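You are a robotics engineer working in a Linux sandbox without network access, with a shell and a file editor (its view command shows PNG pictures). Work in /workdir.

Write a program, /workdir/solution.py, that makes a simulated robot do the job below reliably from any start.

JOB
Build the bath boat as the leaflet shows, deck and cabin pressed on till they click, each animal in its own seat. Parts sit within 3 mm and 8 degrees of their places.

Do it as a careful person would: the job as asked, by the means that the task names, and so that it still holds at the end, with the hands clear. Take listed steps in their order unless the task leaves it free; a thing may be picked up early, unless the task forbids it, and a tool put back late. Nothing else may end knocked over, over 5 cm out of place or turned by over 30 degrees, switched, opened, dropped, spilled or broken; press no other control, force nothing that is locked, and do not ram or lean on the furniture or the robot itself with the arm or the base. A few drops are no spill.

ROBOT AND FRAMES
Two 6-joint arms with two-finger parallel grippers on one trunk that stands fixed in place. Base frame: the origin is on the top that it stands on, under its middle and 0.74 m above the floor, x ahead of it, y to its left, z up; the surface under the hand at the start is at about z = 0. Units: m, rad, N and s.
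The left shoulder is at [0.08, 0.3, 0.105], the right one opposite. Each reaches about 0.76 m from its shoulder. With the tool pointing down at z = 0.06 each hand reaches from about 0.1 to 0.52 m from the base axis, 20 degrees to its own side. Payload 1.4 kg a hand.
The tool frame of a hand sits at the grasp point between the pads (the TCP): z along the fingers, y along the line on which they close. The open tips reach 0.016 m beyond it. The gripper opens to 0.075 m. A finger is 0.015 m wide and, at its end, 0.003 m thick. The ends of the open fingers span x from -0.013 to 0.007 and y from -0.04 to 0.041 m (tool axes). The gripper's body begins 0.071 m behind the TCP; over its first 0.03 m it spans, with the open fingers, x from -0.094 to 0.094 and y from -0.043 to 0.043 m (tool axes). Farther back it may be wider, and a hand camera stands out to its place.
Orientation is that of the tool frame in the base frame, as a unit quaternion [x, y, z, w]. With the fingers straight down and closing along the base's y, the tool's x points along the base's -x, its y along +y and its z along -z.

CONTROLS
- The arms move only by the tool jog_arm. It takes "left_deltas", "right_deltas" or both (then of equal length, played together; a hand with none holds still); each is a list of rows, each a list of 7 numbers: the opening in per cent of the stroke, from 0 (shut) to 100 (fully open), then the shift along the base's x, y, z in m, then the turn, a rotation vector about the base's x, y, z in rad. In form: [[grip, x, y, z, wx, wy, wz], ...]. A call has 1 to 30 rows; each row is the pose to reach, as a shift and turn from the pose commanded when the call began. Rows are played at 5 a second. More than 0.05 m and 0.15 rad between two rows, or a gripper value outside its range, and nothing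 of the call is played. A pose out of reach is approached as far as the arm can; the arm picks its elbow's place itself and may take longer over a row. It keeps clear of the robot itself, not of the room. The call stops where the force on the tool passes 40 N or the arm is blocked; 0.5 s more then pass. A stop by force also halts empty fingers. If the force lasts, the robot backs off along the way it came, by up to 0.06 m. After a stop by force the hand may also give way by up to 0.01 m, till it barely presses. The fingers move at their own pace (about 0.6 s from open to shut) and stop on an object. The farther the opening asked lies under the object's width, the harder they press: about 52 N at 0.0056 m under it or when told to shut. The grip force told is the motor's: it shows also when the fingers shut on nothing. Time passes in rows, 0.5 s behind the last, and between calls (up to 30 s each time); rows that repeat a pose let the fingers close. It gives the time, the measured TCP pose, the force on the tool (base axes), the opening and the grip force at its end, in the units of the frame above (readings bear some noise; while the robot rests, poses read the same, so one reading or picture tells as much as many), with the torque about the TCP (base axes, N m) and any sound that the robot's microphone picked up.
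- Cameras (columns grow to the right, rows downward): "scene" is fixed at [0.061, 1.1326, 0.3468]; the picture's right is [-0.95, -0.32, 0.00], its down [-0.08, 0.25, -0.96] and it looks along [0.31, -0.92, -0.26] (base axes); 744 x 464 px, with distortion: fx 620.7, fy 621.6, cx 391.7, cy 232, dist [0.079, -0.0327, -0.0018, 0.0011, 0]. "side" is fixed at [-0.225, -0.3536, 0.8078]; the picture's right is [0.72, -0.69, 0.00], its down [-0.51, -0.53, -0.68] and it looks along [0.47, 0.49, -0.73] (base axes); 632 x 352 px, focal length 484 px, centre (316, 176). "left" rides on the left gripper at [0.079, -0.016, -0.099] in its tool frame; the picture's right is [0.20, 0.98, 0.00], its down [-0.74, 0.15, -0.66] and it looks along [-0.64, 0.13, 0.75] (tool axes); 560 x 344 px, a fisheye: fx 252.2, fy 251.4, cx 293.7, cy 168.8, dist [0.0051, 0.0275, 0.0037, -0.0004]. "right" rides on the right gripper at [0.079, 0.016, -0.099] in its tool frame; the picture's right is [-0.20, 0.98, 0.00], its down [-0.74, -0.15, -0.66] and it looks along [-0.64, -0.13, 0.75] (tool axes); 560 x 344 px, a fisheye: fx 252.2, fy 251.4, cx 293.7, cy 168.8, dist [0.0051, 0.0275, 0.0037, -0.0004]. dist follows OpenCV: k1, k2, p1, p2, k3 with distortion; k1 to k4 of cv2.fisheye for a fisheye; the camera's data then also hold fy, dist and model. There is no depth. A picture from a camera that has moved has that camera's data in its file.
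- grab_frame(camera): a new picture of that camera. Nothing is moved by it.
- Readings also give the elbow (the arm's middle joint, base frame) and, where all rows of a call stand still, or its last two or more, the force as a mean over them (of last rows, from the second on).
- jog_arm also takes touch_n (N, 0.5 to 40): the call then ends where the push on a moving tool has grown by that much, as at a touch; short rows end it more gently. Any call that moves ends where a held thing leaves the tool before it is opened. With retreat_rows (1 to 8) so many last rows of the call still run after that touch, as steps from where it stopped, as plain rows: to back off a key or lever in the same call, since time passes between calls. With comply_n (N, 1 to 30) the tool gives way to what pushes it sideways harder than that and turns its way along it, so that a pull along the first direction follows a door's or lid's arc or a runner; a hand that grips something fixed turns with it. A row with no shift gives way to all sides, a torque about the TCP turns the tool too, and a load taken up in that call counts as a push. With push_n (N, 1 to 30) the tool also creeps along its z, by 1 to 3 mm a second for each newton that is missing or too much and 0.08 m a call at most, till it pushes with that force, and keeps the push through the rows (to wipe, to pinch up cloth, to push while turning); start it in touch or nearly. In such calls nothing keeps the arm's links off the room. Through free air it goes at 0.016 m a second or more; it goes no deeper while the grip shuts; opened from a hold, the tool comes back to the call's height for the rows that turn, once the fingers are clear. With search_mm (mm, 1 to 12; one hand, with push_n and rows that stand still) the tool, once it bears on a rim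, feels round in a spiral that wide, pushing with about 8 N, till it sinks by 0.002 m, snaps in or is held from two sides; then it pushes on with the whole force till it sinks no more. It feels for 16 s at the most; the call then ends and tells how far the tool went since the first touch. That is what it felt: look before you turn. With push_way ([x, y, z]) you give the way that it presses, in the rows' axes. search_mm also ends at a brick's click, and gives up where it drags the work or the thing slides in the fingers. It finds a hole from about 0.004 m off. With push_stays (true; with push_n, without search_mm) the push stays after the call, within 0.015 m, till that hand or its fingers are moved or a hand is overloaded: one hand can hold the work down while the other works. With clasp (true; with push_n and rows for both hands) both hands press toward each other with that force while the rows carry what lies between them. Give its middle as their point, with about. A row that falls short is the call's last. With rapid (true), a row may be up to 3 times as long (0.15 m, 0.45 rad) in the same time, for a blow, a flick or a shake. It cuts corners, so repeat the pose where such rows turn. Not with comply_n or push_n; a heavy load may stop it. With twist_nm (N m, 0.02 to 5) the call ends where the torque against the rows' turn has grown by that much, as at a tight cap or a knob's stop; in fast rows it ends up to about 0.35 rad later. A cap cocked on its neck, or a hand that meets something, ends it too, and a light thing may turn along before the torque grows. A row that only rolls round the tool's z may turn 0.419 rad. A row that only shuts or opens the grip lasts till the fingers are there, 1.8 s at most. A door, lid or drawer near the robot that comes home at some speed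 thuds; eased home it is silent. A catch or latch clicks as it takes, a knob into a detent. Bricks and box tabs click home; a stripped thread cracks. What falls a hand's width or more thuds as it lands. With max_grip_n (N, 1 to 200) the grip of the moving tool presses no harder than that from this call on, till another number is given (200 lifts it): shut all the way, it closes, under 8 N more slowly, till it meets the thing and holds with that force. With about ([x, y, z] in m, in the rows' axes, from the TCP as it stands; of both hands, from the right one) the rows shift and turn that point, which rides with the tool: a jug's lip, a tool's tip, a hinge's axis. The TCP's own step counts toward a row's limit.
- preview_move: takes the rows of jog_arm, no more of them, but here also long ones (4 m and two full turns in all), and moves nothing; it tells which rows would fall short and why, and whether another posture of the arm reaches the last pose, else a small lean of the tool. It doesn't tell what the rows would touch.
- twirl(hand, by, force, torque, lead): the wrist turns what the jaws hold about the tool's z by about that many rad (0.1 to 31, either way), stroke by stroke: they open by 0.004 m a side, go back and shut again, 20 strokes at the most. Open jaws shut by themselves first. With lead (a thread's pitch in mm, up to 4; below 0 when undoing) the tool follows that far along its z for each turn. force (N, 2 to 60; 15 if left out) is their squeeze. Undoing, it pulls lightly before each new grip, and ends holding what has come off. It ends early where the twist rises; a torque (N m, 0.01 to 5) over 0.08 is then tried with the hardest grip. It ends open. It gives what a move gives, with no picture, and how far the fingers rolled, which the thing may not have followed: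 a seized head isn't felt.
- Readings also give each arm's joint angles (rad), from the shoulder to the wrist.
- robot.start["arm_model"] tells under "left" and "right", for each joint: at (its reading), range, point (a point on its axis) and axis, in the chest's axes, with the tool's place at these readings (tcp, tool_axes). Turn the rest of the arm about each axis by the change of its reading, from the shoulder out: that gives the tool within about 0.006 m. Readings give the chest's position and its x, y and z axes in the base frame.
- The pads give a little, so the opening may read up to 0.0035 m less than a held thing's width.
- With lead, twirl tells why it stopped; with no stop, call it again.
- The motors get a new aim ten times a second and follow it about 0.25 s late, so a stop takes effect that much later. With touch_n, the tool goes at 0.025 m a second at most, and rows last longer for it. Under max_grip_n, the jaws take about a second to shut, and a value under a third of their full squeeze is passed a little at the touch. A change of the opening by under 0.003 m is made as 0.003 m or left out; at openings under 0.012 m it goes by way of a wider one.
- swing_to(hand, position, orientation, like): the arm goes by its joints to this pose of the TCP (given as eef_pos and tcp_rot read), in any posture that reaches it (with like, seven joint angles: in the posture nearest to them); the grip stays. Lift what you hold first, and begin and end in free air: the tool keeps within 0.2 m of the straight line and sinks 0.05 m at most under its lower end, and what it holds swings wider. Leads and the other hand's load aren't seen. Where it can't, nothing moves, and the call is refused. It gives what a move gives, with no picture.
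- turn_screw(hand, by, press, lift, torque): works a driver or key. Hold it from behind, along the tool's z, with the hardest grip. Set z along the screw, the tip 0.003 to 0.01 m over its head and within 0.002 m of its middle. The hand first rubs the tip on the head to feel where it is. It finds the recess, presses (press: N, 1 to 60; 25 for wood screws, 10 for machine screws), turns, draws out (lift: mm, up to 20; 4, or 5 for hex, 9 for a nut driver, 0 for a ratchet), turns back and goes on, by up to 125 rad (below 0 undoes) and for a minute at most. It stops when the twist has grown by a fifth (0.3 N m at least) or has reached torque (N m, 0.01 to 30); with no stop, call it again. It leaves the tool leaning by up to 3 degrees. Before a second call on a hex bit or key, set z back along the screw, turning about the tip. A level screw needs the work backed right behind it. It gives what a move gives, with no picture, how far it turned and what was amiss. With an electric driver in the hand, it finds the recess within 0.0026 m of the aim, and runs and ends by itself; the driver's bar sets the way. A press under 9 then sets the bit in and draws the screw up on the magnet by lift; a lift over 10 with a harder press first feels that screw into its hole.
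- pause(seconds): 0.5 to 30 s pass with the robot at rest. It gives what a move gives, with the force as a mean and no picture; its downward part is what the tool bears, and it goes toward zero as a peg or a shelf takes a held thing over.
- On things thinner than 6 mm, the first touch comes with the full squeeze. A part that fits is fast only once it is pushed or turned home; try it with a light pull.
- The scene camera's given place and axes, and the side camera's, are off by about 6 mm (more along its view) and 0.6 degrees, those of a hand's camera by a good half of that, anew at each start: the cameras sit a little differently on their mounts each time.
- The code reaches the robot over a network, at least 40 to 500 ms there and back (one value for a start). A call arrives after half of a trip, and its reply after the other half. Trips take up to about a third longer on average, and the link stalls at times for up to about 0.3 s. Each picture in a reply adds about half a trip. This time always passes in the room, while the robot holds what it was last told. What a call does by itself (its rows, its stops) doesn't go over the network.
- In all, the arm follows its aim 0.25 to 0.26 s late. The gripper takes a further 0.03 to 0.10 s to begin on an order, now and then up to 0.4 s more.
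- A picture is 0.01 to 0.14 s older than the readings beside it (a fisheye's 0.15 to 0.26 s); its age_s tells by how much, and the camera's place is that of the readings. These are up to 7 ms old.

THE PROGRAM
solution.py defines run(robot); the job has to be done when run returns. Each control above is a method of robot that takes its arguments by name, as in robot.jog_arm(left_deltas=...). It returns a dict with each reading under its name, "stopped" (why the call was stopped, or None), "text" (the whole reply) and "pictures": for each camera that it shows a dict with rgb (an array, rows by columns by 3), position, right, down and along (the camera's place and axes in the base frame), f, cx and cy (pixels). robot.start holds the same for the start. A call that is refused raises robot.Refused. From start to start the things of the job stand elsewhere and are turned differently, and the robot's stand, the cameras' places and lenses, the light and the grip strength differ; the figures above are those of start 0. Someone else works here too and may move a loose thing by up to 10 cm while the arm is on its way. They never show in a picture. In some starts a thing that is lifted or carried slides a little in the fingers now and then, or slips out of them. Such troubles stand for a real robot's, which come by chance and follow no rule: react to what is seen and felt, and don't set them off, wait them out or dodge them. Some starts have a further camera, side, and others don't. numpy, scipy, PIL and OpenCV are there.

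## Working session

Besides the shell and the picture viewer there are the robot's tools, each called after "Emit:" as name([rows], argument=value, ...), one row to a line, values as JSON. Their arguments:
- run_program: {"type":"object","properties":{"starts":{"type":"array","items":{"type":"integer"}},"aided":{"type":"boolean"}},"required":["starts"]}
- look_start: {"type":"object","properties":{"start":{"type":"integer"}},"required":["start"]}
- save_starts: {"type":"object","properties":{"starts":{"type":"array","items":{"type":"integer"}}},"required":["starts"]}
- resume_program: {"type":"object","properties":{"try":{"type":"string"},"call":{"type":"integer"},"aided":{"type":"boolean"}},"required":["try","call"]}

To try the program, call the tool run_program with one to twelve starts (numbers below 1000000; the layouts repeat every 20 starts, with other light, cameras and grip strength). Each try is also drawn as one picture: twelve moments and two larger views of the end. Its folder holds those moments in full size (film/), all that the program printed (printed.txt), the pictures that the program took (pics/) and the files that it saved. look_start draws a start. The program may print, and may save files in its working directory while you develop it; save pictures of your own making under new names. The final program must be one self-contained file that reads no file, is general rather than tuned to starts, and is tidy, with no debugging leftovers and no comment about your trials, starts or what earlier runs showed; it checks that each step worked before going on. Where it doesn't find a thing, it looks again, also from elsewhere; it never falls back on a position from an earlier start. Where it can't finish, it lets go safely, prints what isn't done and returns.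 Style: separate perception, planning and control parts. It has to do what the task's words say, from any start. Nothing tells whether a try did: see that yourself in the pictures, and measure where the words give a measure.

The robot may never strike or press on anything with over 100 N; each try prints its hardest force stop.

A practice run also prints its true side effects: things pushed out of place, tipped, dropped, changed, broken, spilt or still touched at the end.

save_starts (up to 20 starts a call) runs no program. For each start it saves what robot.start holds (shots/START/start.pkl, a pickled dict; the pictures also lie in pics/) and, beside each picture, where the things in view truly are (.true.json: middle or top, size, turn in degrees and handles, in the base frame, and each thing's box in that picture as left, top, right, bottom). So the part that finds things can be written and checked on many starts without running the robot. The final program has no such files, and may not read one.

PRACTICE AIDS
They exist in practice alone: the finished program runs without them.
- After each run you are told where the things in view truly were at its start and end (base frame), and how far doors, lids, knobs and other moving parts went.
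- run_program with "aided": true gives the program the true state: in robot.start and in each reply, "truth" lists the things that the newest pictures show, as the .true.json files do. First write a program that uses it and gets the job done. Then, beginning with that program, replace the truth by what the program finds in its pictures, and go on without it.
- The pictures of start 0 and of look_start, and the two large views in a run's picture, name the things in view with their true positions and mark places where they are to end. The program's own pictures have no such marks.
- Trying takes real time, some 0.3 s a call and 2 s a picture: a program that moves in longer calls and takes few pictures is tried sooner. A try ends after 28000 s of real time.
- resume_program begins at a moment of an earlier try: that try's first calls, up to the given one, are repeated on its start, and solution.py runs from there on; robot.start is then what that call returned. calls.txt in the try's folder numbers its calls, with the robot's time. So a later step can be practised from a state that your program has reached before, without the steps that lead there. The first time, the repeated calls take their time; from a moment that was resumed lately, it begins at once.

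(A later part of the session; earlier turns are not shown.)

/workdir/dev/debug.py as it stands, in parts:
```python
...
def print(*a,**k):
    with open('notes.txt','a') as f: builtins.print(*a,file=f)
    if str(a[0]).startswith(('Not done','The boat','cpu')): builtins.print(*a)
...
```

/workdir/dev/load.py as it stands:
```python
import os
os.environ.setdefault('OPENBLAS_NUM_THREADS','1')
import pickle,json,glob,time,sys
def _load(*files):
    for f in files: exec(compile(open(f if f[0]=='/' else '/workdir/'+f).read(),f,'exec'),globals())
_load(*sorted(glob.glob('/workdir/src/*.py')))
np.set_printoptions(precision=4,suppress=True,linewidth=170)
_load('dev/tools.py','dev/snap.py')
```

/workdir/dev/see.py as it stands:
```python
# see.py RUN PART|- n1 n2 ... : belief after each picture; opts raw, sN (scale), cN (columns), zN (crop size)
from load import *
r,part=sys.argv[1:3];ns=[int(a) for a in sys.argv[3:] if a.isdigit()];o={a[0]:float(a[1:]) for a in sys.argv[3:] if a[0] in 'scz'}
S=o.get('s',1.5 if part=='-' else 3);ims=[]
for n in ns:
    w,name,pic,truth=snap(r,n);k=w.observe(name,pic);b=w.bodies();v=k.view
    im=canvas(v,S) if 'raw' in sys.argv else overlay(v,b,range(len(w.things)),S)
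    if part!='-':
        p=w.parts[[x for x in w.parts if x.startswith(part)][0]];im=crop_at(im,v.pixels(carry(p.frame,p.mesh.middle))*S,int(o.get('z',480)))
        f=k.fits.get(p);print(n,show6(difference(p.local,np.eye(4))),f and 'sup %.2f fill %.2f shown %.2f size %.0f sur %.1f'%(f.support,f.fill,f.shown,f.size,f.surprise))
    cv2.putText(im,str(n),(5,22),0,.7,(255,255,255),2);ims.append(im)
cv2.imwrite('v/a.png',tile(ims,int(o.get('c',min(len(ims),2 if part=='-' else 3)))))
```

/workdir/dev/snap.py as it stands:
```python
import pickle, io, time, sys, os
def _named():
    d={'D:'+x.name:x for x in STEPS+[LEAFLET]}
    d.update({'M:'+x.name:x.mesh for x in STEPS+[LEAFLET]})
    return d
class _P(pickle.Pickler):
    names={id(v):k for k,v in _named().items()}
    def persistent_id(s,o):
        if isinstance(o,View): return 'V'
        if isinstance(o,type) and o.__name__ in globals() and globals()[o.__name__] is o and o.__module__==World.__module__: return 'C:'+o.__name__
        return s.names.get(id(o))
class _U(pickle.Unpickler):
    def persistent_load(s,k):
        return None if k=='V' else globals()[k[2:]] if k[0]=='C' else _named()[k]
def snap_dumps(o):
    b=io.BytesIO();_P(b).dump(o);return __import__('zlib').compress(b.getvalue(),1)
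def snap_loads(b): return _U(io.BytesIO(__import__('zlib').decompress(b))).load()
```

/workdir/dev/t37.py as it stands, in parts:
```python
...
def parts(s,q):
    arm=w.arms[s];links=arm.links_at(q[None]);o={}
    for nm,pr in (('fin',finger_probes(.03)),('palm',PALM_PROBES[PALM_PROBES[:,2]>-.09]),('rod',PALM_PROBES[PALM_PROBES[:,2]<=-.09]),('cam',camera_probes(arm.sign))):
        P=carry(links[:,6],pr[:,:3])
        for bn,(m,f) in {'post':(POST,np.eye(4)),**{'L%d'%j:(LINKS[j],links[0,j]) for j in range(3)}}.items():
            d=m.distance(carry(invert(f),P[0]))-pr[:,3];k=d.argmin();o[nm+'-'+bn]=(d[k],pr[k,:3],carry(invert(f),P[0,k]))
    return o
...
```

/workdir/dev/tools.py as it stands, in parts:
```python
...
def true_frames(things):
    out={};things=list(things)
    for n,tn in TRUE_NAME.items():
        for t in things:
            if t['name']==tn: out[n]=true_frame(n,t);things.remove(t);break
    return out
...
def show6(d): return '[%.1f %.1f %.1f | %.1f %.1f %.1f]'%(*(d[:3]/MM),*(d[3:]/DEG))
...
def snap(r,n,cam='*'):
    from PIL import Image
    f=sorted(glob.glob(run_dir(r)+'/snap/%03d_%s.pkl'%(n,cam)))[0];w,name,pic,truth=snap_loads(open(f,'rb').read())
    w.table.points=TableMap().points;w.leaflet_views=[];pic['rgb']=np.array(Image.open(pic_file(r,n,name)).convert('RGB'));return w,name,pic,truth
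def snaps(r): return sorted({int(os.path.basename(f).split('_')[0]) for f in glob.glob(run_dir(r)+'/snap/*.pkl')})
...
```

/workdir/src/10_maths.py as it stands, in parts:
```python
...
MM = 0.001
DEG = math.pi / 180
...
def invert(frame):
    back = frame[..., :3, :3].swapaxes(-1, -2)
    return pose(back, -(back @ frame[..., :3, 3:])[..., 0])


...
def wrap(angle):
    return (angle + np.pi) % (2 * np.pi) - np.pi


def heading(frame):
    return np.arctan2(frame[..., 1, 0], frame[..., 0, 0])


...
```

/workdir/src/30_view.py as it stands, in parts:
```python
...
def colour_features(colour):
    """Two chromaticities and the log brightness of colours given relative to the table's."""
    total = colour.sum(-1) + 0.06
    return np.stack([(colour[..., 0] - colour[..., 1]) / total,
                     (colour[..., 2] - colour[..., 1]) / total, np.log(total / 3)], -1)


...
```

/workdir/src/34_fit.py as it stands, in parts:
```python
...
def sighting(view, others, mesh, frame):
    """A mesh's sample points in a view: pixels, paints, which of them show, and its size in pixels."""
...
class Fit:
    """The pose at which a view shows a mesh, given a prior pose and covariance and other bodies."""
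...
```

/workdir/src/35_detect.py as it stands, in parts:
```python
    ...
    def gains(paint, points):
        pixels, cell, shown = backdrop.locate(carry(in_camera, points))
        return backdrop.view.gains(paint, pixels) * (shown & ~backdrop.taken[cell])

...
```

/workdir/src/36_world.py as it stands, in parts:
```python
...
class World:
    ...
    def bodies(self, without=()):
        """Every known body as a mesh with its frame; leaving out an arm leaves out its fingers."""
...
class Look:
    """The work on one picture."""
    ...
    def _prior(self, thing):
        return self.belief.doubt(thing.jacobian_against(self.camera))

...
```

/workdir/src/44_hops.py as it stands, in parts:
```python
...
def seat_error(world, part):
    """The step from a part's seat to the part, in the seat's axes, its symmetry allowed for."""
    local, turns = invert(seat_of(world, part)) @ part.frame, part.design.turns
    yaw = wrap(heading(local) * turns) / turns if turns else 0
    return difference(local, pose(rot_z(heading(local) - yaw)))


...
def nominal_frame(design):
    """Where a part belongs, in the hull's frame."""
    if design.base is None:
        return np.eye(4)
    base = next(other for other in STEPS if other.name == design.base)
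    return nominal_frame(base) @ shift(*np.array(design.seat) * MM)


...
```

```bash
cd /workdir; f(){ grep -B$3 -A$4 -m1 "$2" runs/022_start$1/notes.txt | grep -vE "overrun|mishap $" | cut -c1-175; echo; }; f 61 "has left" 42 14; f 62 "doesn't sit" 22 10; f 65 "doesn't sit" 20 8; f 63 "out of reach" 12 3
```

```text
    #475 r t934 0.6s fits:hul3,dec5,hoo5,cab7,fox3
    pick error [0.5 0.7 0.2 | 0.1 0.2 0.1]
    width 0.0224 0.023600000000000003
    shift fox 4.5 0.38 0.38 [-1.7 1.6 1.4 | -1.0 -1.6 -3.5]
    #478 r t937 0.2s fits:hul3,dec4,cab6,hoo5,fox3
    in hand [0.8 -0.3 -0.3 | -0.1 0.2 3.5]
    #481 r t948 1.0s fits:dec4,roo3,mas6,gir4,fun4,fun4,lio4,hoo7,lif5,fox5,lea6
    #483 r t952 0.4s fits:dec4,roo3,mas6,gir4,fun4,fun4,lio4,hoo7,lif5,fox4,lea6
    #485 r t956 0.7s fits:dec4,roo3,mas6,gir4,fun4,fun4,hoo7,lio3,lif5,fox4,lea6
    hover [1.6 1.1 3.7 | 0.2 0.1 -0.1] [0.2 0.3 0.3 | 0.5 0.4 0.9]
    #487 r t960 0.4s fits:dec4,roo3,mas6,gir4,fun4,fun4,hoo7,lio3,lif5,fox4,lea6
    hover [1.6 0.8 2.5 | 0.2 -0.0 -0.1] [0.2 0.3 0.3 | 0.5 0.4 0.9]
    shift fox 3.1 0.43 0.45 [0.1 -1.8 0.8 | -1.2 0.1 -0.6]
    #489 r t964 0.4s fits:dec4,roo3,mas6,gir3,fun4,fun4,hoo7,lio4,lif5,fox4,lea6
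    hover [1.6 0.9 2.3 | 0.2 -0.1 -0.1] [0.2 0.3 0.3 | 0.5 0.4 0.9]
    #491 r t968 0.5s fits:dec4,roo3,mas6,gir4,fun4,fun4,hoo7,lio4,lif5,fox4,lea6
    hover [1.4 1.0 2.8 | 0.2 -0.1 0.0] [0.2 0.3 0.3 | 0.4 0.4 0.9]
    #494 r t973 0.5s fits:dec4,roo3,mas6,gir4,fun4,fun4,hoo7,lio5,lif5,fox3,lea5
    enter [0.4 -0.7 -4.0 | 0.1 0.4 0.1] 1.78
    home [-0.5 -1.7 0.0 | -0.1 0.5 0.1] 3.28 
    #499 r t980 0.4s fits:dec4,roo3,mas5,gir4,lio5,fox4,fun4,fun3,hoo7,lif5,lea7
    seated True [-0.2 -1.2 0.4 | -0.2 -0.5 -4.3]
    #501 r t984 0.4s fits:dec4,lio4,gir3,roo4,hoo5,fox3,lif5,fun5,mas5 DENIED aft funnel
    seated True [-0.6 -0.6 0.7 | 0.7 -0.2 -7.2]
    #503 r t989 0.6s fits:dec3,hul3,gir3,hoo5,cab6,lio5,roo5,fox3,mas6,fun6,lif5,fun5,lea4
    #505 r t991 0.4s fits:dec4,hul4,hoo5,cab6,gir4,roo5,mas7,lio6,fun5,fun6,lif5,lea5
    #507 r t995 0.3s fits:hoo4,roo4,cab5,fun5,fox4,gir3,fun4,mas5,lio6,lea5
    inspect hood 0 [0.5 -1.1 0.2 | 0.7 0.1 -0.3]
    inspect roof 0 [0.1 -0.5 0.2 | 2.3 0.0 0.1]
    inspect aft funnel 0 [-0.3 -0.3 1.1 | -1.6 -0.9 -0.0]
    inspect fore funnel 0 [-0.6 0.1 1.3 | -1.8 0.2 -0.0]
    inspect mast 0 [0.3 0.1 1.4 | -2.6 0.3 2.8]
    inspect lifebuoy 0 [0.4 -0.5 -0.5 | 1.3 0.2 -0.0]
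    inspect lion 0 [0.8 -0.9 0.2 | 0.3 -0.2 1.7]
    inspect giraffe 0 [-0.0 -1.0 1.2 | 0.1 0.6 -0.8]
    inspect fox 0 [-0.6 -0.3 -0.2 | 1.7 0.5 -7.8]
The fox has left its seat.
    == fox fox r w24 tilt8 r0.36 c1.7
    #510 r t1001 0.4s fits:dec2,roo3,hoo6,gir4,mas6,fun4,fun4,lio5,lif5,cab3,fox4,lea6
    #512 r t1005 0.4s fits:dec5,roo3,hoo7,gir4,mas6,fun4,fun4,lio5,cab3,lif5,fox4,lea6
    pick error [0.8 0.0 39.0 | 0.3 0.2 0.1]
    #514 r t1009 0.4s fits:dec4,roo3,mas6,gir4,fun4,fun5,hoo7,cab4,lio5,lif5,fox4,lea5
    pick error [0.9 1.2 1.2 | 0.3 0.1 0.4]
    width 0.0211 0.024100000000000003
    #517 r t1012 0.4s fits:dec4,roo3,gir4,mas6,hoo7,fun4,fun4,lio5,lif5,fox5,lea5
    in hand [0.2 -0.3 -1.6 | 1.1 -0.3 8.2]
    #519 r t1014 0.4s fits:dec5,roo3,mas6,gir4,fun4,fun4,hoo7,lio5,lif4,fox4,lea6
    #521 r t1018 0.4s fits:dec5,roo3,mas6,gir4,fun4,fun4,hoo7,lio6,lif4,fox4,lea6

    shift fox 37.3 0.35 0.39 [-5.2 -0.9 2.7 | -1.6 5.9 -4.5]
    #518 r t1108 0.4s fits:dec4,roo5,gir3,mas6,hoo7,fun5,fun5,cab6,lio6,lif5,fox3,lea3
    hover [-2.6 5.1 5.3 | 5.1 2.8 -3.3] [0.5 0.3 0.7 | 0.5 0.9 1.1]
    shift fox 10.6 0.36 0.42 [5.2 1.0 -3.9 | -2.8 4.3 -5.7]
    #520 r t1112 0.8s fits:dec4,roo5,gir4,mas6,hoo7,fun5,fun5,cab7,lio6,lif4,fox4,lea3
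    hover [1.7 -1.4 2.4 | 2.7 2.8 -2.8] [0.8 0.4 0.7 | 0.7 1.4 1.4]
    #522 r t1116 0.5s fits:dec4,roo5,mas7,gir4,hoo5,cab7,fun5,fun5,lio5,lif4,fox4,lea4
    hover [0.1 0.3 0.0 | 1.0 0.3 -1.1] [0.6 0.3 0.6 | 0.7 1.2 1.3]
    #525 r t1122 1.4s fits:roo5,dec4,mas7,hoo5,cab7,fun5,fun4,lif5,fox3,lea4 DENIED giraffe
    enter [0.2 -0.1 -5.2 | -0.0 0.2 -0.4] 3.09
    home [1.5 -0.5 1.7 | -0.2 0.1 -0.4] 6.32 
    #530 r t1131 0.4s fits:dec3,roo4,hoo5,gir4,mas6,fun5,cab7,fun5,fox4,lio6,lif4,lea4
    seated True [0.5 -0.9 0.1 | 1.3 -0.3 -5.9]
    #532 r t1136 0.4s fits:dec5,hoo6,roo4,gir4,lio5,fox4,mas4,fun3,lif5,lea5 DENIED aft funnel
    seated True [-0.2 0.0 -0.0 | 0.6 -0.3 -10.7]
    #535 r t1143 0.9s fits:hoo5,roo4,dec5,fun5,mas4,fox5,gir4,fun4,lea3
    seated True [-1.1 -0.4 0.2 | -0.8 2.5 -9.7]
    #537 r t1146 0.4s fits:dec7,roo4,gir4,fun5,lio5,mas4,fox4,lea3
    seated True [-1.4 0.0 -0.7 | 1.4 3.2 -9.5]
At the fox: the fox doesn't sit right.
    == fox fox r w24 tilt7 r0.39 c2.3
    #542 r t1155 0.4s fits:dec5,roo4,gir3,hoo7,mas6,fun4,fun4,lio6,lif5,fox4,lea3
    #544 r t1159 0.3s fits:dec5,roo3,hoo7,gir4,mas6,fun5,fun4,cab5,lio5,lif5,fox4,lea4
    pick error [0.0 0.5 38.2 | 0.2 0.3 0.1]
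    #546 r t1163 0.3s fits:dec4,roo4,mas6,gir3,hoo6,fun4,cab5,fun5,lio5,lif5,fox4
    pick error [1.0 0.1 0.2 | 0.0 0.1 0.5]
    width 0.021 0.024100000000000003

    #74 l t182 0.2s fits:dec5,whe5,hul3
    #76 l t185 0.2s fits:hul3,whe5,dec4
    #78 l t188 0.2s fits:hul3,whe4,dec5
    hover [-0.2 -1.4 2.6 | -0.1 0.2 -0.1] [0.4 0.4 0.3 | 0.6 0.4 0.3]
    #80 l t192 0.2s fits:hul3,whe4,dec5
    hover [-0.5 0.1 3.2 | -0.1 0.1 -0.1] [0.4 0.4 0.3 | 0.6 0.4 0.3]
    #83 l t197 0.2s fits:hul3,whe4,dec5
    enter [-1.2 0.9 -3.7 | -0.0 0.3 0.2] 1.82
    home [-5.7 2.8 3.5 | 0.4 1.4 0.2] 5.39 
    #88 l t204 0.5s fits:dec5
    seated False [-5.1 3.3 3.6 | 0.4 1.3 0.1]
    #90 l t206 0.2s fits:whe3
    seated True [-4.0 5.1 2.1 | -0.2 3.5 -3.1]
    #92 l t210 0.5s fits:
    seated False [-4.0 5.1 2.1 | -0.2 3.5 -3.1]
    #94 l t214 0.2s fits:whe3,dec6
    seated True [-4.1 3.6 2.0 | -0.3 2.9 -3.7]
At the wheel: the wheel doesn't sit right.
    == wheel wheel l w42 tilt3 r0.35 c0.0
    #99 l t222 0.4s fits:dec5,whe4
    #101 l t226 0.2s fits:dec5,whe4
    pick error [2.2 0.6 27.0 | 0.3 0.2 0.2]
    #103 l t229 0.5s fits:whe3,dec5

    == deck deck l w52 tilt30 r0.56 c3.4
    #73 l t169 0.3s fits:dec5,fun7,lea4
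    #75 l t172 0.2s fits:dec4,fun7,lea4
    pick error [4.3 0.8 23.4 | 0.3 0.5 0.1]
    #77 l t175 0.2s fits:dec2,lea4
    pick error [0.5 1.2 3.8 | 0.1 0.2 0.1]
    #79 l t179 0.3s fits:dec4,lea4
    pick error [0.2 0.3 1.5 | 0.2 0.1 0.1]
    width 0.0509 0.0516
At the deck: a pose is out of reach.
    == deck deck l w52 tilt30 r0.56 c2.9
    #84 l t188 0.9s fits:dec4,hul3,whe4,bal5,gir5,hoo6,lif5,lea6
```

```bash
cd /workdir/dev; cat > rel.py <<'EOF'
# rel.py RUN PART a b : true and believed pose of a part against its seat
from load import *
r,name=sys.argv[1:3];a,b=map(int,sys.argv[3:5])
for n in snaps(r):
    if a<=n<=b:
        w,cam,pic,truth=snap(r,n);p=w.parts[name];T=true_frames(truth or [])
        if 'hull' not in T or name not in T: print(n,'-');continue
        h=T['hull'];e=invert(h@nominal_frame(p.design))@T[name];tu=p.design.turns or 1
        print(n,cam[0],'true [%.1f %.1f %.1f | %.0f]'%(*(e[:3,3]/MM),wrap(heading(e)*tu)/tu/DEG),'believed before',show6(seat_error(w,p)),'hull',(h[:3,3]/MM).round(),round(heading(h)/DEG),'held'*p.held)
EOF
python3 rel.py 022_start61 fox 472 530;  python3 rel.py 022_start62 fox 500 575; python3 rel.py 022_start65 wheel 74 120; python3 -c "
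import pickle;L=pickle.load(open('/workdir/runs/022_start65/log.pkl','rb'));print([x for x in L if x[0]==88][0][3]['truth'][0])"
```

```text
473 r true [-73.6 170.6 -44.8 | -137] believed before [-73.6 170.2 -44.8 | 0.3 0.4 -138.4] hull [ 364. -140.    0.] 135 
475 r true [-73.6 170.6 -44.8 | -137] believed before [-73.7 170.4 -44.8 | 0.3 0.5 -138.5] hull [ 364. -140.    0.] 135 
478 r true [-74.1 169.6 -32.8 | -143] believed before [-75.4 169.3 -32.5 | -0.2 0.5 -138.6] hull [ 364. -140.    0.] 135 held
481 r true [-2.1 -1.1 27.2 | -1] believed before [1.5 -3.5 26.0 | -0.8 -0.2 -0.3] hull [ 364. -140.    0.] 135 held
483 r true [-1.4 1.0 19.2 | 0] believed before [0.5 -1.4 17.0 | -0.4 -0.0 0.1] hull [ 364. -140.    0.] 135 held
485 r true [-1.4 2.5 11.2 | -1] believed before [1.0 0.3 10.2 | -0.0 0.2 -0.1] hull [ 364. -140.    0.] 135 held
487 r true [-0.6 1.8 10.2 | -1] believed before [0.8 -0.2 9.6 | -0.1 0.1 -0.2] hull [ 364. -140.    0.] 135 held
489 r true [-0.6 1.8 10.2 | -1] believed before [0.9 0.2 9.2 | -0.0 -0.1 -0.1] hull [ 364. -140.    0.] 135 held
491 r true [-1.4 2.5 10.2 | -1] believed before [0.4 0.2 9.7 | -0.1 -0.1 0.0] hull [ 364. -140.    0.] 135 held
494 r true [-2.1 0.4 3.2 | -1] believed before [0.0 -1.6 3.1 | -0.1 0.4 0.1] hull [ 364. -140.    0.] 135 held
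499 r true [-2.7 0.1 0.2 | -7] believed before [-0.2 -1.6 0.1 | -0.1 0.6 0.1] hull [ 364. -140.    0.] 135 
501 r true [-2.7 0.1 0.2 | -7] believed before [-0.2 -1.2 0.4 | -0.2 -0.5 -4.3] hull [ 364. -140.    0.] 135 
503 r true [-2.7 0.1 0.2 | -7] believed before [-0.4 -0.6 0.5 | 0.4 -0.2 -7.4] hull [ 364. -140.    0.] 135 
505 r true [-2.7 0.1 0.2 | -7] believed before [-0.8 -0.4 -0.2 | 1.0 0.4 -7.7] hull [ 364. -140.    0.] 135 
507 r true [-2.7 0.1 0.2 | -7] believed before [-0.6 -0.6 -0.1 | 1.1 0.5 -7.8] hull [ 364. -140.    0.] 135 
510 r true [-2.7 0.1 0.2 | -7] believed before [-0.6 -0.3 -0.2 | 1.7 0.5 -7.8] hull [ 364. -140.    0.] 135 
512 r true [-2.7 0.1 0.2 | -7] believed before [-0.5 -0.1 -0.3 | 2.0 0.5 -7.0] hull [ 364. -140.    0.] 135 
514 r true [-2.7 0.1 0.2 | -7] believed before [-0.3 -0.1 -0.3 | 2.1 0.5 -6.9] hull [ 364. -140.    0.] 135 
517 r true [-0.5 -1.4 21.2 | -16] believed before [-1.2 -2.5 20.0 | 1.8 0.8 -7.5] hull [ 365. -140.    0.] 135 held
519 r true [-2.8 -1.8 28.2 | -1] believed before [-2.5 -5.5 27.8 | -0.8 1.0 -0.4] hull [ 365. -140.    0.] 135 held
521 r true [-1.4 2.4 16.2 | 0] believed before [0.2 -0.8 16.1 | -0.3 0.5 -0.1] hull [ 365. -140.    0.] 135 held
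523 r true [0.1 2.4 11.2 | 0] believed before [0.7 -0.3 10.4 | -0.2 0.0 -0.1] hull [ 365. -140.    0.] 135 held
525 r true [0.8 1.7 9.2 | 0] believed before [1.9 0.0 9.4 | 0.2 0.0 0.0] hull [ 365. -140.    0.] 135 held
527 r true [0.1 2.4 11.2 | 0] believed before [0.7 -0.2 10.7 | -0.1 0.0 0.2] hull [ 365. -140.    0.] 135 held
529 r true [0.1 2.4 9.2 | 0] believed before [0.6 -0.5 8.9 | 0.0 -0.0 0.3] hull [ 365. -140.    0.] 135 held
502 r true [143.3 195.2 -44.8 | 101] believed before [145.6 194.9 -44.2 | -0.1 -0.2 100.6] hull [315. -50.   0.] 75 
504 r true [143.3 195.2 -44.8 | 101] believed before [145.7 195.9 -44.2 | -0.1 -0.2 100.4] hull [315. -50.   0.] 75 
506 r true [143.3 195.2 -44.8 | 101] believed before [145.6 195.7 -44.2 | -0.1 -0.2 100.3] hull [315. -50.   0.] 75 
509 r true [147.7 199.1 -30.8 | 74] believed before [147.1 195.8 -31.6 | -0.4 -0.5 100.2] hull [315. -50.   0.] 75 held
512 r true [2.8 -6.7 26.2 | -21] believed before [1.7 -6.5 28.1 | -1.2 -0.3 0.3] hull [315. -50.   0.] 75 held
514 r true [0.1 -4.3 13.2 | -21] believed before [-0.2 -2.0 16.1 | -0.5 -0.2 -0.1] hull [315. -50.   0.] 75 held
516 r true [-0.2 -3.4 7.2 | -20] believed before [-1.1 -1.4 10.5 | -0.1 0.1 -0.3] hull [315. -50.   0.] 75 held
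518 r true [0.5 -2.2 6.2 | -20] believed before [-0.2 0.1 9.4 | -0.2 -0.0 0.1] hull [315. -50.   0.] 75 held
520 r true [2.6 -2.8 7.2 | -17] believed before [0.2 2.5 12.1 | 0.7 0.2 0.1] hull [315. -50.   0.] 75 held
522 r true [-0.4 0.3 6.2 | -14] believed before [0.9 0.1 7.5 | -0.0 -0.3 -0.0] hull [315. -50.   0.] 75 held
525 r true [-0.4 0.3 1.2 | -13] believed before [1.2 0.0 1.9 | -0.2 0.1 0.0] hull [315. -50.   0.] 75 held
530 r true [-1.4 0.0 0.2 | -13] believed before [1.3 -0.8 1.6 | -0.2 0.1 -0.4] hull [315. -50.   0.] 75 
532 r true [-1.4 0.0 0.2 | -13] believed before [0.5 -0.9 0.1 | 1.3 -0.3 -5.9] hull [315. -50.   0.] 75 
535 r true [-1.4 0.0 0.2 | -13] believed before [-0.2 0.0 -0.0 | 0.6 -0.3 -10.7] hull [315. -50.   0.] 75 
537 r true [-1.4 0.0 0.2 | -13] believed before [-1.1 -0.4 0.2 | -0.8 2.5 -9.7] hull [315. -50.   0.] 75 
542 r true [-1.4 0.0 0.2 | -13] believed before [-1.4 0.0 -0.7 | 1.4 3.2 -9.5] hull [315. -50.   0.] 75 
544 r true [-1.4 0.0 0.2 | -13] believed before [-0.6 -0.3 0.3 | 0.7 0.0 -12.4] hull [315. -50.   0.] 75 
546 r true [-1.4 0.0 0.2 | -13] believed before [-0.4 -0.3 0.1 | 0.8 0.1 -12.5] hull [315. -50.   0.] 75 
549 r true [0.3 -1.0 18.2 | -23] believed before [2.3 -1.4 17.8 | 0.3 -0.4 -13.0] hull [315. -50.   0.] 75 held
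551 r true [-0.7 -3.7 27.2 | -1] believed before [1.2 -4.2 27.0 | -1.1 0.0 -0.6] hull [315. -50.   0.] 75 held
553 r true [-1.7 0.1 14.2 | 0] believed before [-0.5 -0.8 14.1 | -0.3 0.2 0.1] hull [315. -50.   0.] 75 held
555 r true [-1.5 -0.8 8.2 | -1] believed before [0.1 -1.8 8.7 | -0.2 0.2 -0.2] hull [315. -50.   0.] 75 held
557 r true [-0.8 0.3 9.2 | 0] believed before [0.3 0.0 9.2 | 0.0 0.0 0.0] hull [315. -50.   0.] 75 held
559 r true [-1.0 1.2 11.2 | 1] believed before [0.5 1.0 11.4 | 0.3 -0.3 -0.1] hull [315. -50.   0.] 75 held
561 r true [0.2 0.5 11.2 | 1] believed before [1.4 0.1 11.4 | 0.2 -0.2 -0.1] hull [315. -50.   0.] 75 held
564 r true [-2.0 1.0 3.2 | 1] believed before [-0.7 1.0 2.6 | 0.0 0.0 -0.1] hull [315. -50.   0.] 75 held
569 r true [-0.8 0.3 0.2 | 1] believed before [-0.1 1.6 1.4 | -0.2 -0.2 0.0] hull [315. -50.   0.] 75 
571 r true [-0.8 0.3 0.2 | 1] believed before [0.1 0.4 -0.0 | 2.4 1.0 -0.8] hull [315. -50.   0.] 75 
573 r true [-0.8 0.3 0.2 | 1] believed before [-0.0 0.1 0.1 | 0.7 0.4 1.1] hull [315. -50.   0.] 75 
575 r true [-0.8 0.3 0.2 | 1] believed before [0.7 -0.6 0.7 | -1.7 0.6 2.1] hull [315. -50.   0.] 75 
74 l true [-1.2 -1.6 33.9 | 0] believed before [-0.9 -2.2 34.2 | -0.1 0.0 0.2] hull [320. 353.   0.] -120 held
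76 l true [-1.7 -0.7 22.9 | 0] believed before [-1.9 -1.3 22.3 | 0.1 0.3 0.1] hull [320. 353.   0.] -120 held
78 l true [-0.3 -1.1 15.9 | 0] believed before [0.0 -1.5 15.6 | -0.1 0.1 -0.0] hull [320. 353.   0.] -120 held
80 l true [-0.4 1.1 16.9 | 0] believed before [-0.4 -0.2 16.4 | -0.2 0.1 -0.1] hull [320. 353.   0.] -120 held
83 l true [-0.9 2.0 9.9 | 0] believed before [-1.2 1.2 9.4 | -0.1 0.3 0.1] hull [320. 353.   0.] -120 held
88 l true [1.1 0.5 0.9 | 0] believed before [-5.1 3.4 3.7 | 0.4 1.3 0.1] hull [321. 356.   0.] -124 
90 l true [1.1 0.5 0.9 | 0] believed before [-5.1 3.3 3.6 | 0.4 1.3 0.1] hull [321. 356.   0.] -124 
92 l true [1.1 0.5 0.9 | 0] believed before [-4.0 5.1 2.1 | -0.2 3.5 -3.1] hull [321. 356.   0.] -124 
94 l true [1.1 0.5 0.9 | 0] believed before [-4.0 5.1 2.1 | -0.2 3.5 -3.1] hull [321. 356.   0.] -124 
99 l true [1.1 0.5 0.9 | 0] believed before [-4.1 3.6 2.0 | -0.3 2.9 -3.7] hull [321. 356.   0.] -124 
101 l true [1.1 0.5 0.9 | 0] believed before [-3.7 4.9 0.6 | -0.1 2.8 -3.5] hull [321. 356.   0.] -124 
103 l true [1.1 0.5 0.9 | 0] believed before [-3.9 5.0 0.5 | 0.1 3.1 -3.6] hull [321. 356.   0.] -124 
106 l true [-1.7 1.1 32.9 | 1] believed before [-6.5 6.3 32.5 | 0.1 3.4 -3.2] hull [321. 356.   0.] -124 held
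108 l true [-3.3 -3.7 35.9 | 3] believed before [-7.3 1.4 35.7 | -0.1 2.0 -0.7] hull [321. 356.   0.] -124 held
110 l true [-3.6 43.2 48.9 | 3] believed before [-4.5 48.3 48.3 | -0.6 1.0 0.1] hull [321. 356.   0.] -124 held
113 l true [3.6 -1.4 21.9 | 1] believed before [0.5 -1.6 21.3 | -0.4 0.3 -0.0] hull [321. 356.   0.] -124 held
115 l true [0.3 -0.0 16.9 | 1] believed before [-2.8 1.1 16.5 | 0.0 0.3 0.1] hull [321. 356.   0.] -124 held
117 l true [2.8 -2.0 16.9 | 1] believed before [0.1 -1.1 16.5 | -0.2 -0.3 0.0] hull [321. 356.   0.] -124 held
119 l true [2.8 -2.0 15.9 | 1] believed before [0.3 -1.3 15.6 | -0.1 -0.1 -0.0] hull [321. 356.   0.] -124 held
{'name': 'boat hull', 'centre': [0.321, 0.356, 0.02], 'size': [0.265, 0.092, 0.04], 'yaw': -124.0, 'tilt': 0, 'foot_top_z': [0.0, 0.04]}
```

```bash
cd /workdir; grep -nE "^At the|==|LOST|NEW" runs/022_start71/notes.txt | cut -c1-150 | sed -n 8,62p; cd dev; python3 - <<'EOF'
from load import *
L=pickle.load(open('/workdir/runs/022_start71/log.pkl','rb'));last={}
for n,name,kw,r in L:
    for t in r.get('truth',[]):
        if t['name'] in('paddle wheel','flag mast'):
            k=(tuple(np.round(t['centre'],2)),t['tilt']>20)
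            if last.get(t['name'])!=k and t['centre'][2]<.04: print(n,t['name'],t['centre'],t['yaw'],t['tilt'])
            last[t['name']]=k
EOF
```

```text
28:At the ballast: the left arm finds no way.
30:    == ballast ballast l w43 tilt0 r0.43 c0.6
71:    == wheel wheel l w42 tilt45 r0.58 c2.7
73:At the wheel: the wheel lies otherwise than planned for.
75:    == wheel wheel l w42 tilt50 r0.65 c3.6
84:    #99 l t239 0.5s fits: DENIED wheel LOST wheel
85:At the wheel: the wheel isn't seen where it was.
87:    #103 l t244 0.8s fits:roo5,whe5 NEW wheel
88:    == wheel wheel l w42 tilt32 r0.55 c4.2 via(0.17,0.13)
108:    == wheel wheel l w42 tilt27 r0.21 c1.5
109:    #127 l t297 1.5s fits:lio6,lif5,fox7 DENIED wheel LOST wheel
110:At the wheel: the wheel isn't seen where it was.
112:    #132 l t307 1.2s fits:dec4,cab6,fun6,lio6,lea5,whe5 NEW wheel
113:    == wheel wheel l w42 tilt0 r0.20 c0.1
145:    == deck deck l w52 tilt20 r0.51 c1.6
176:    == hood hood r w52 tilt20 r0.13 c4.2 via(0.30,0.00)
191:    == hood hood l w52 tilt0 r0.38 c0.2
213:    == cabin cabin l w48 tilt0 r0.32 c0.0
244:    == roof roof l w68 tilt10 r0.48 c1.3
269:    == aft funnel aft funnel l w18 tilt40 r0.56 c1.9
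303:    == fore funnel fore funnel l w18 tilt10 r0.34 c0.1
334:    == mast mast r w18 tilt50 r0.38 c5.5 via(0.12,0.13)
340:    #372 r t792 1.7s fits: DENIED mast LOST mast
341:At the mast: the mast isn't seen where it was.
343:    #378 r t807 1.9s fits:gir5,lea4,mas6 NEW mast
344:    == mast mast r w18 tilt50 r0.38 c5.9 via(0.12,0.13)
350:    #386 r t828 1.9s fits: DENIED mast LOST mast
351:At the mast: the mast isn't seen where it was.
353:    #392 r t843 1.8s fits:gir5,lea3,mas7 NEW mast
354:    == mast mast r w18 tilt50 r0.38 c6.2 via(0.12,0.13)
360:    #400 r t865 2.0s fits: DENIED mast LOST mast
361:At the mast: the mast isn't seen where it was.
363:    #406 r t880 1.6s fits:lio7,gir7,mas6 NEW mast
364:    == mast mast r w7 tilt55 r0.38 c6.1 via(0.15,0.10)
382:    == mast mast l w7 tilt20 r0.21 c0.8
406:    == lifebuoy lifebuoy l w32 tilt10 r0.15 c0.3
431:    == lion lion l w24 tilt10 r0.40 c1.0
455:    == giraffe giraffe r w24 tilt10 r0.13 c4.7 via(0.15,0.08)
460:At the giraffe: the right arm fell short.
462:    == giraffe giraffe r w24 tilt10 r0.13 c4.9 via(0.22,-0.10)
478:    == giraffe giraffe l w24 tilt10 r0.43 c0.2
503:    == fox fox r w24 tilt10 r0.32 c2.5 via(0.30,0.00)
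521:    == fox fox l w24 tilt0 r0.38 c0.4
1 paddle wheel [0.639, 0.414, 0.022] 57.0 0
1 flag mast [0.442, -0.281, 0.034] 117.0 0
86 paddle wheel [0.713, 0.428, 0.023] -157.0 12
98 paddle wheel [0.561, 0.363, 0.023] -159.0 41
102 paddle wheel [0.606, 0.379, 0.023] -160.0 85
114 paddle wheel [0.609, 0.38, 0.035] -169.0 89
119 paddle wheel [0.187, 0.13, 0.035] -164.0 84
120 paddle wheel [0.187, 0.132, 0.023] -163.0 84
122 paddle wheel [0.175, 0.127, 0.023] -160.0 51
123 paddle wheel [0.129, 0.111, 0.023] -160.0 69
125 paddle wheel [0.125, 0.109, 0.023] -160.0 80
140 paddle wheel [0.133, 0.111, 0.022] -160.0 60
145 paddle wheel [0.135, 0.109, 0.035] -159.0 60
158 paddle wheel [0.289, 0.401, 0.03] 164.0 60
425 flag mast [0.148, 0.108, 0.034] -114.0 0
```

```bash
cd /workdir; sed -n 71,87p runs/022_start71/notes.txt | cut -c1-150; sed -n 98,110p runs/022_start71/notes.txt | cut -c1-150; sed -n 334,341p runs/022_start71/notes.txt | cut -c1-150; cd dev; python3 see.py 022_start71 - 368 370 372 97 s1.3
```

```text
    == wheel wheel l w42 tilt45 r0.58 c2.7
    #88 l t216 1.5s fits:roo5,whe4 DENIED wheel
At the wheel: the wheel lies otherwise than planned for.
    mishap 
    == wheel wheel l w42 tilt50 r0.65 c3.6
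    #93 l t226 0.2s fits:whe5
    overrun [  1.  -7.  16. -20.  10.  -0.] [-1.  1. -1.  1. -1. -1.] [0.5 1.3 1.4 | 0.5 -0.6 0.4]
    #95 l t230 0.1s fits:whe5
    pick error [2.4 1.7 29.7 | 0.4 0.8 0.1]
    overrun [-1. -2. -2. -2.  2.  1.] [-1.  1. -1.  1. -1. -1.] [0.6 1.1 2.6 | 0.1 -0.4 0.2]
    #97 l t234 0.3s fits:whe5
    pick error [2.3 0.8 0.8 | 0.1 0.3 0.2]
    overrun [ -0.  -2. -10.  -1.   1.   2.] [-1.  1. -1.  1. -1. -1.] [2.2 0.5 5.4 | 0.1 -0.8 0.1]
    #99 l t239 0.5s fits: DENIED wheel LOST wheel
At the wheel: the wheel isn't seen where it was.
    mishap 
    #103 l t244 0.8s fits:roo5,whe5 NEW wheel
    overrun [  1.   2. -10.   7.   2.   4.] [-1.  1. -1. -1. -1. -1.] [0.6 -0.4 1.5 | 0.0 -0.1 0.2]
    #112 l t265 0.2s fits:whe5,roo5
    pick error [1.6 0.6 1.2 | 0.1 1.5 0.3]
    width 0.041 0.042
    #115 l t269 0.2s fits:whe5,roo5
    in hand [0.8 0.1 2.0 | 0.4 1.2 0.1]
    #118 l t276 0.8s fits:whe6,hul5,cab4,dec4,fox6,lif5,fun6,lea3
    overrun [ 2.  5. -2.  1.  7.  1.] [-1.  1.  1. -1. -1. -1.] [0.7 -0.0 -0.0 | 0.3 -0.3 -0.1]
    put [0.8 1.5 -0.3 | 0.3 -0.3 0.0] 5.05
    #124 l t289 0.7s fits:hul5,cab5,fox4,dec4,lif4,lio4,fun6,lea3 DENIED wheel
    == wheel wheel l w42 tilt27 r0.21 c1.5
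    #127 l t297 1.5s fits:lio6,lif5,fox7 DENIED wheel LOST wheel
At the wheel: the wheel isn't seen where it was.
    == mast mast r w18 tilt50 r0.38 c5.5 via(0.12,0.13)
    #368 r t784 0.4s fits:mas6 DENIED leaflet
    overrun [-2.  1.  2.  2. 10. -2.] [-1.  1. -1. -1. -1. -1.] [-1.2 -2.6 -1.0 | -0.5 0.2 -0.4]
    #370 r t788 0.2s fits:mas6 DENIED leaflet
    pick error [0.3 2.4 46.6 | 0.5 0.0 0.2]
    overrun [ 2. -0.  3. -3. 10.  7.] [-1.  1. -1. -1. -1. -1.] [-0.6 -0.6 -0.3 | -0.1 -0.2 -0.5]
    #372 r t792 1.7s fits: DENIED mast LOST mast
At the mast: the mast isn't seen where it was.
```

View /workdir/dev/v/a.png

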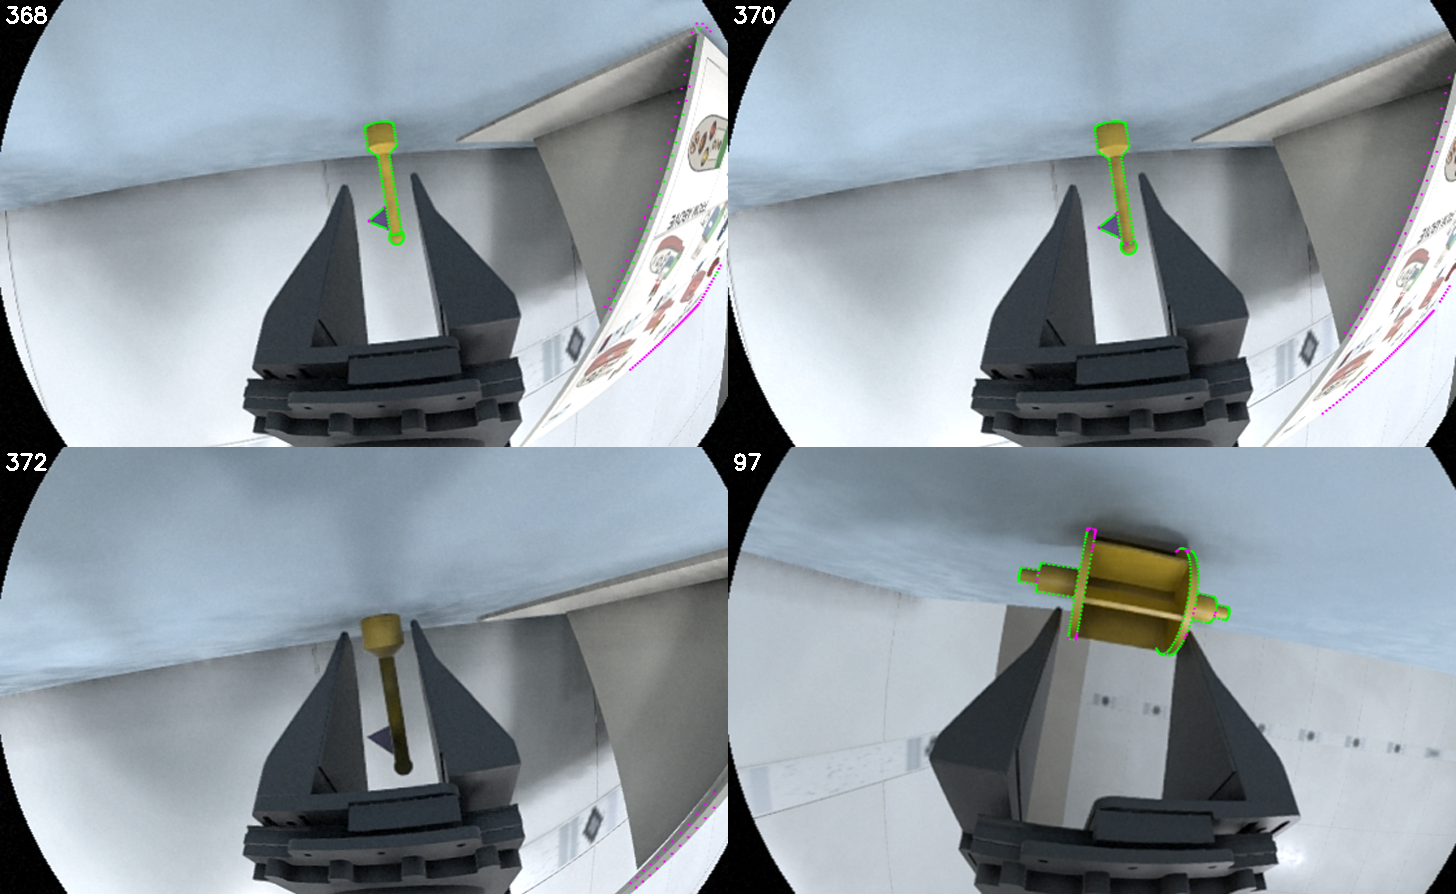

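```bash
cd /workdir/dev; cat ../src/28_palette.py; python3 - <<'EOF'
from load import *
import load;load.note=lambda *a:0
w,name,pic,_=snap('022_start71',372);k=Look(w,w.cameras[name],pic);p=w.parts['mast']
f=Fit(k.view,w.bodies([p]),p.mesh,p.frame,k._prior(p));print(f.support,f.fill,f.shown,f.size,show6(f.step))
px,paints,shown,_=sighting(k.view,f.others,p.mesh,f.frame);px=px[:96][shown[:96]]
F=colour_features(k.view.colour[px[:,1],px[:,0]]);o=np.argsort(F[:,2])[::8];print(np.c_[F[o],k.view.gains(YELLOW,px[o]),k.view.gains(BLACK,px[o]),k.view.gains(TABLE,px[o])].round(2))
EOF
grep -h "LOST" ../runs/02[02]*/notes.txt | cut -c1-140
```

```text
# ======================================================================================
# Models: the paints, relative to the colour of the table
# ======================================================================================

PAINTS = np.array([  # mean and spread of the three colour features, and their correlations
    (0.001, 0.000, -0.12, 0.007, 0.005, 0.21, 0.00, 0.00, 0.00),  # table
    (0.445, -0.023, -0.93, 0.105, 0.016, 0.30, -0.65, -0.15, -0.10),  # red
    (0.049, -0.038, 0.10, 0.009, 0.007, 0.25, -0.35, 0.00, 0.10),  # white
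    (0.140, -0.242, -0.45, 0.024, 0.046, 0.33, -0.80, -0.40, 0.45),  # yellow
    (0.112, -0.230, -0.28, 0.014, 0.030, 0.28, -0.55, 0.00, 0.10),  # lemon
    (0.169, -0.197, -0.43, 0.017, 0.024, 0.27, -0.65, 0.30, -0.15),  # ochre
    (0.290, -0.104, -0.78, 0.040, 0.028, 0.28, -0.50, 0.00, 0.20),  # brown
    (0.330, -0.117, -0.50, 0.055, 0.024, 0.31, -0.20, -0.30, -0.20),  # orange
    (-0.195, -0.250, -0.58, 0.038, 0.040, 0.28, 0.85, 0.30, 0.10),  # green
    (-0.124, 0.192, -0.98, 0.035, 0.046, 0.37, -0.80, 0.40, -0.50),  # blue
    (0.115, 0.170, -0.95, 0.032, 0.052, 0.52, 0.25, 0.00, -0.20),  # purple
    (0.035, -0.015, -1.35, 0.038, 0.017, 0.38, -0.10, -0.20, 0.00),  # black
    (0.036, -0.026, -0.08, 0.012, 0.008, 0.38, -0.50, 0.00, 0.00),  # steel
    (-0.015, 0.003, -0.25, 0.016, 0.010, 0.26, -0.20, 0.10, -0.10),  # glass
    (0.052, -0.045, 0.05, 0.016, 0.014, 0.30, -0.35, 0.00, 0.10),  # printed paper
    (0.020, -0.005, -0.55, 0.100, 0.050, 0.40, 0.00, 0.00, 0.00),  # steel that mirrors the ground
])
PAINT_MEAN = PAINTS[:, :3]
PAINT_SHARPNESS = np.linalg.inv([np.array([(1, a, b), (a, 1, c), (b, c, 1)]) * np.outer(spreads, spreads)
                                 for *spreads, a, b, c in PAINTS[:, 3:]])
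ANY_COLOUR = 12.0  # the likelihood of a colour that belongs to none of the paints
LENS_CIRCLE = 292  # px; a fisheye picture is black beyond it

0.428214732962576 -0.14774044 0.9583333333333334 2346.9031129864734 [0.0 0.3 -0.0 | -0.1 -0.0 -0.2]
[[ 0.06 -0.2  -2.53 -0.99 -1.   -1.  ]
 [ 0.06 -0.12 -2.13 -0.98 -0.95 -1.  ]
 [ 0.09 -0.24 -1.76 -0.73 -1.   -1.  ]
 [ 0.06 -0.13 -1.64 -0.83 -0.93 -1.  ]
 [ 0.07 -0.19 -1.53 -0.71 -1.   -1.  ]
 [ 0.03  0.04 -1.39 -0.99  0.59 -0.93]
 [ 0.12 -0.21 -1.28  0.61 -1.   -1.  ]
 [ 0.12 -0.2  -1.13  0.8  -1.   -1.  ]
 [ 0.09 -0.12 -0.99  0.05 -0.91 -1.  ]
 [ 0.12 -0.23 -0.92  0.94 -1.   -1.  ]
 [ 0.11 -0.22 -0.79  0.95 -1.   -1.  ]
 [ 0.11 -0.2  -0.64  0.97 -1.   -1.  ]]
    #15 l t84 1.4s fits:bal5,lif7,fun6,roo3 DENIED hull LOST hull
    #185 l t412 2.2s fits: DENIED roof LOST roof
    #184 l t398 2.0s fits:dec5,hul6,cab4,fox5,lif5,roo5,fun4,mas6,lea4 DENIED aft funnel LOST aft funnel
    #298 r t615 2.9s fits: DENIED mast LOST mast
    #99 l t239 0.5s fits: DENIED wheel LOST wheel
    #127 l t297 1.5s fits:lio6,lif5,fox7 DENIED wheel LOST wheel
    #372 r t792 1.7s fits: DENIED mast LOST mast
    #386 r t828 1.9s fits: DENIED mast LOST mast
    #400 r t865 2.0s fits: DENIED mast LOST mast
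```

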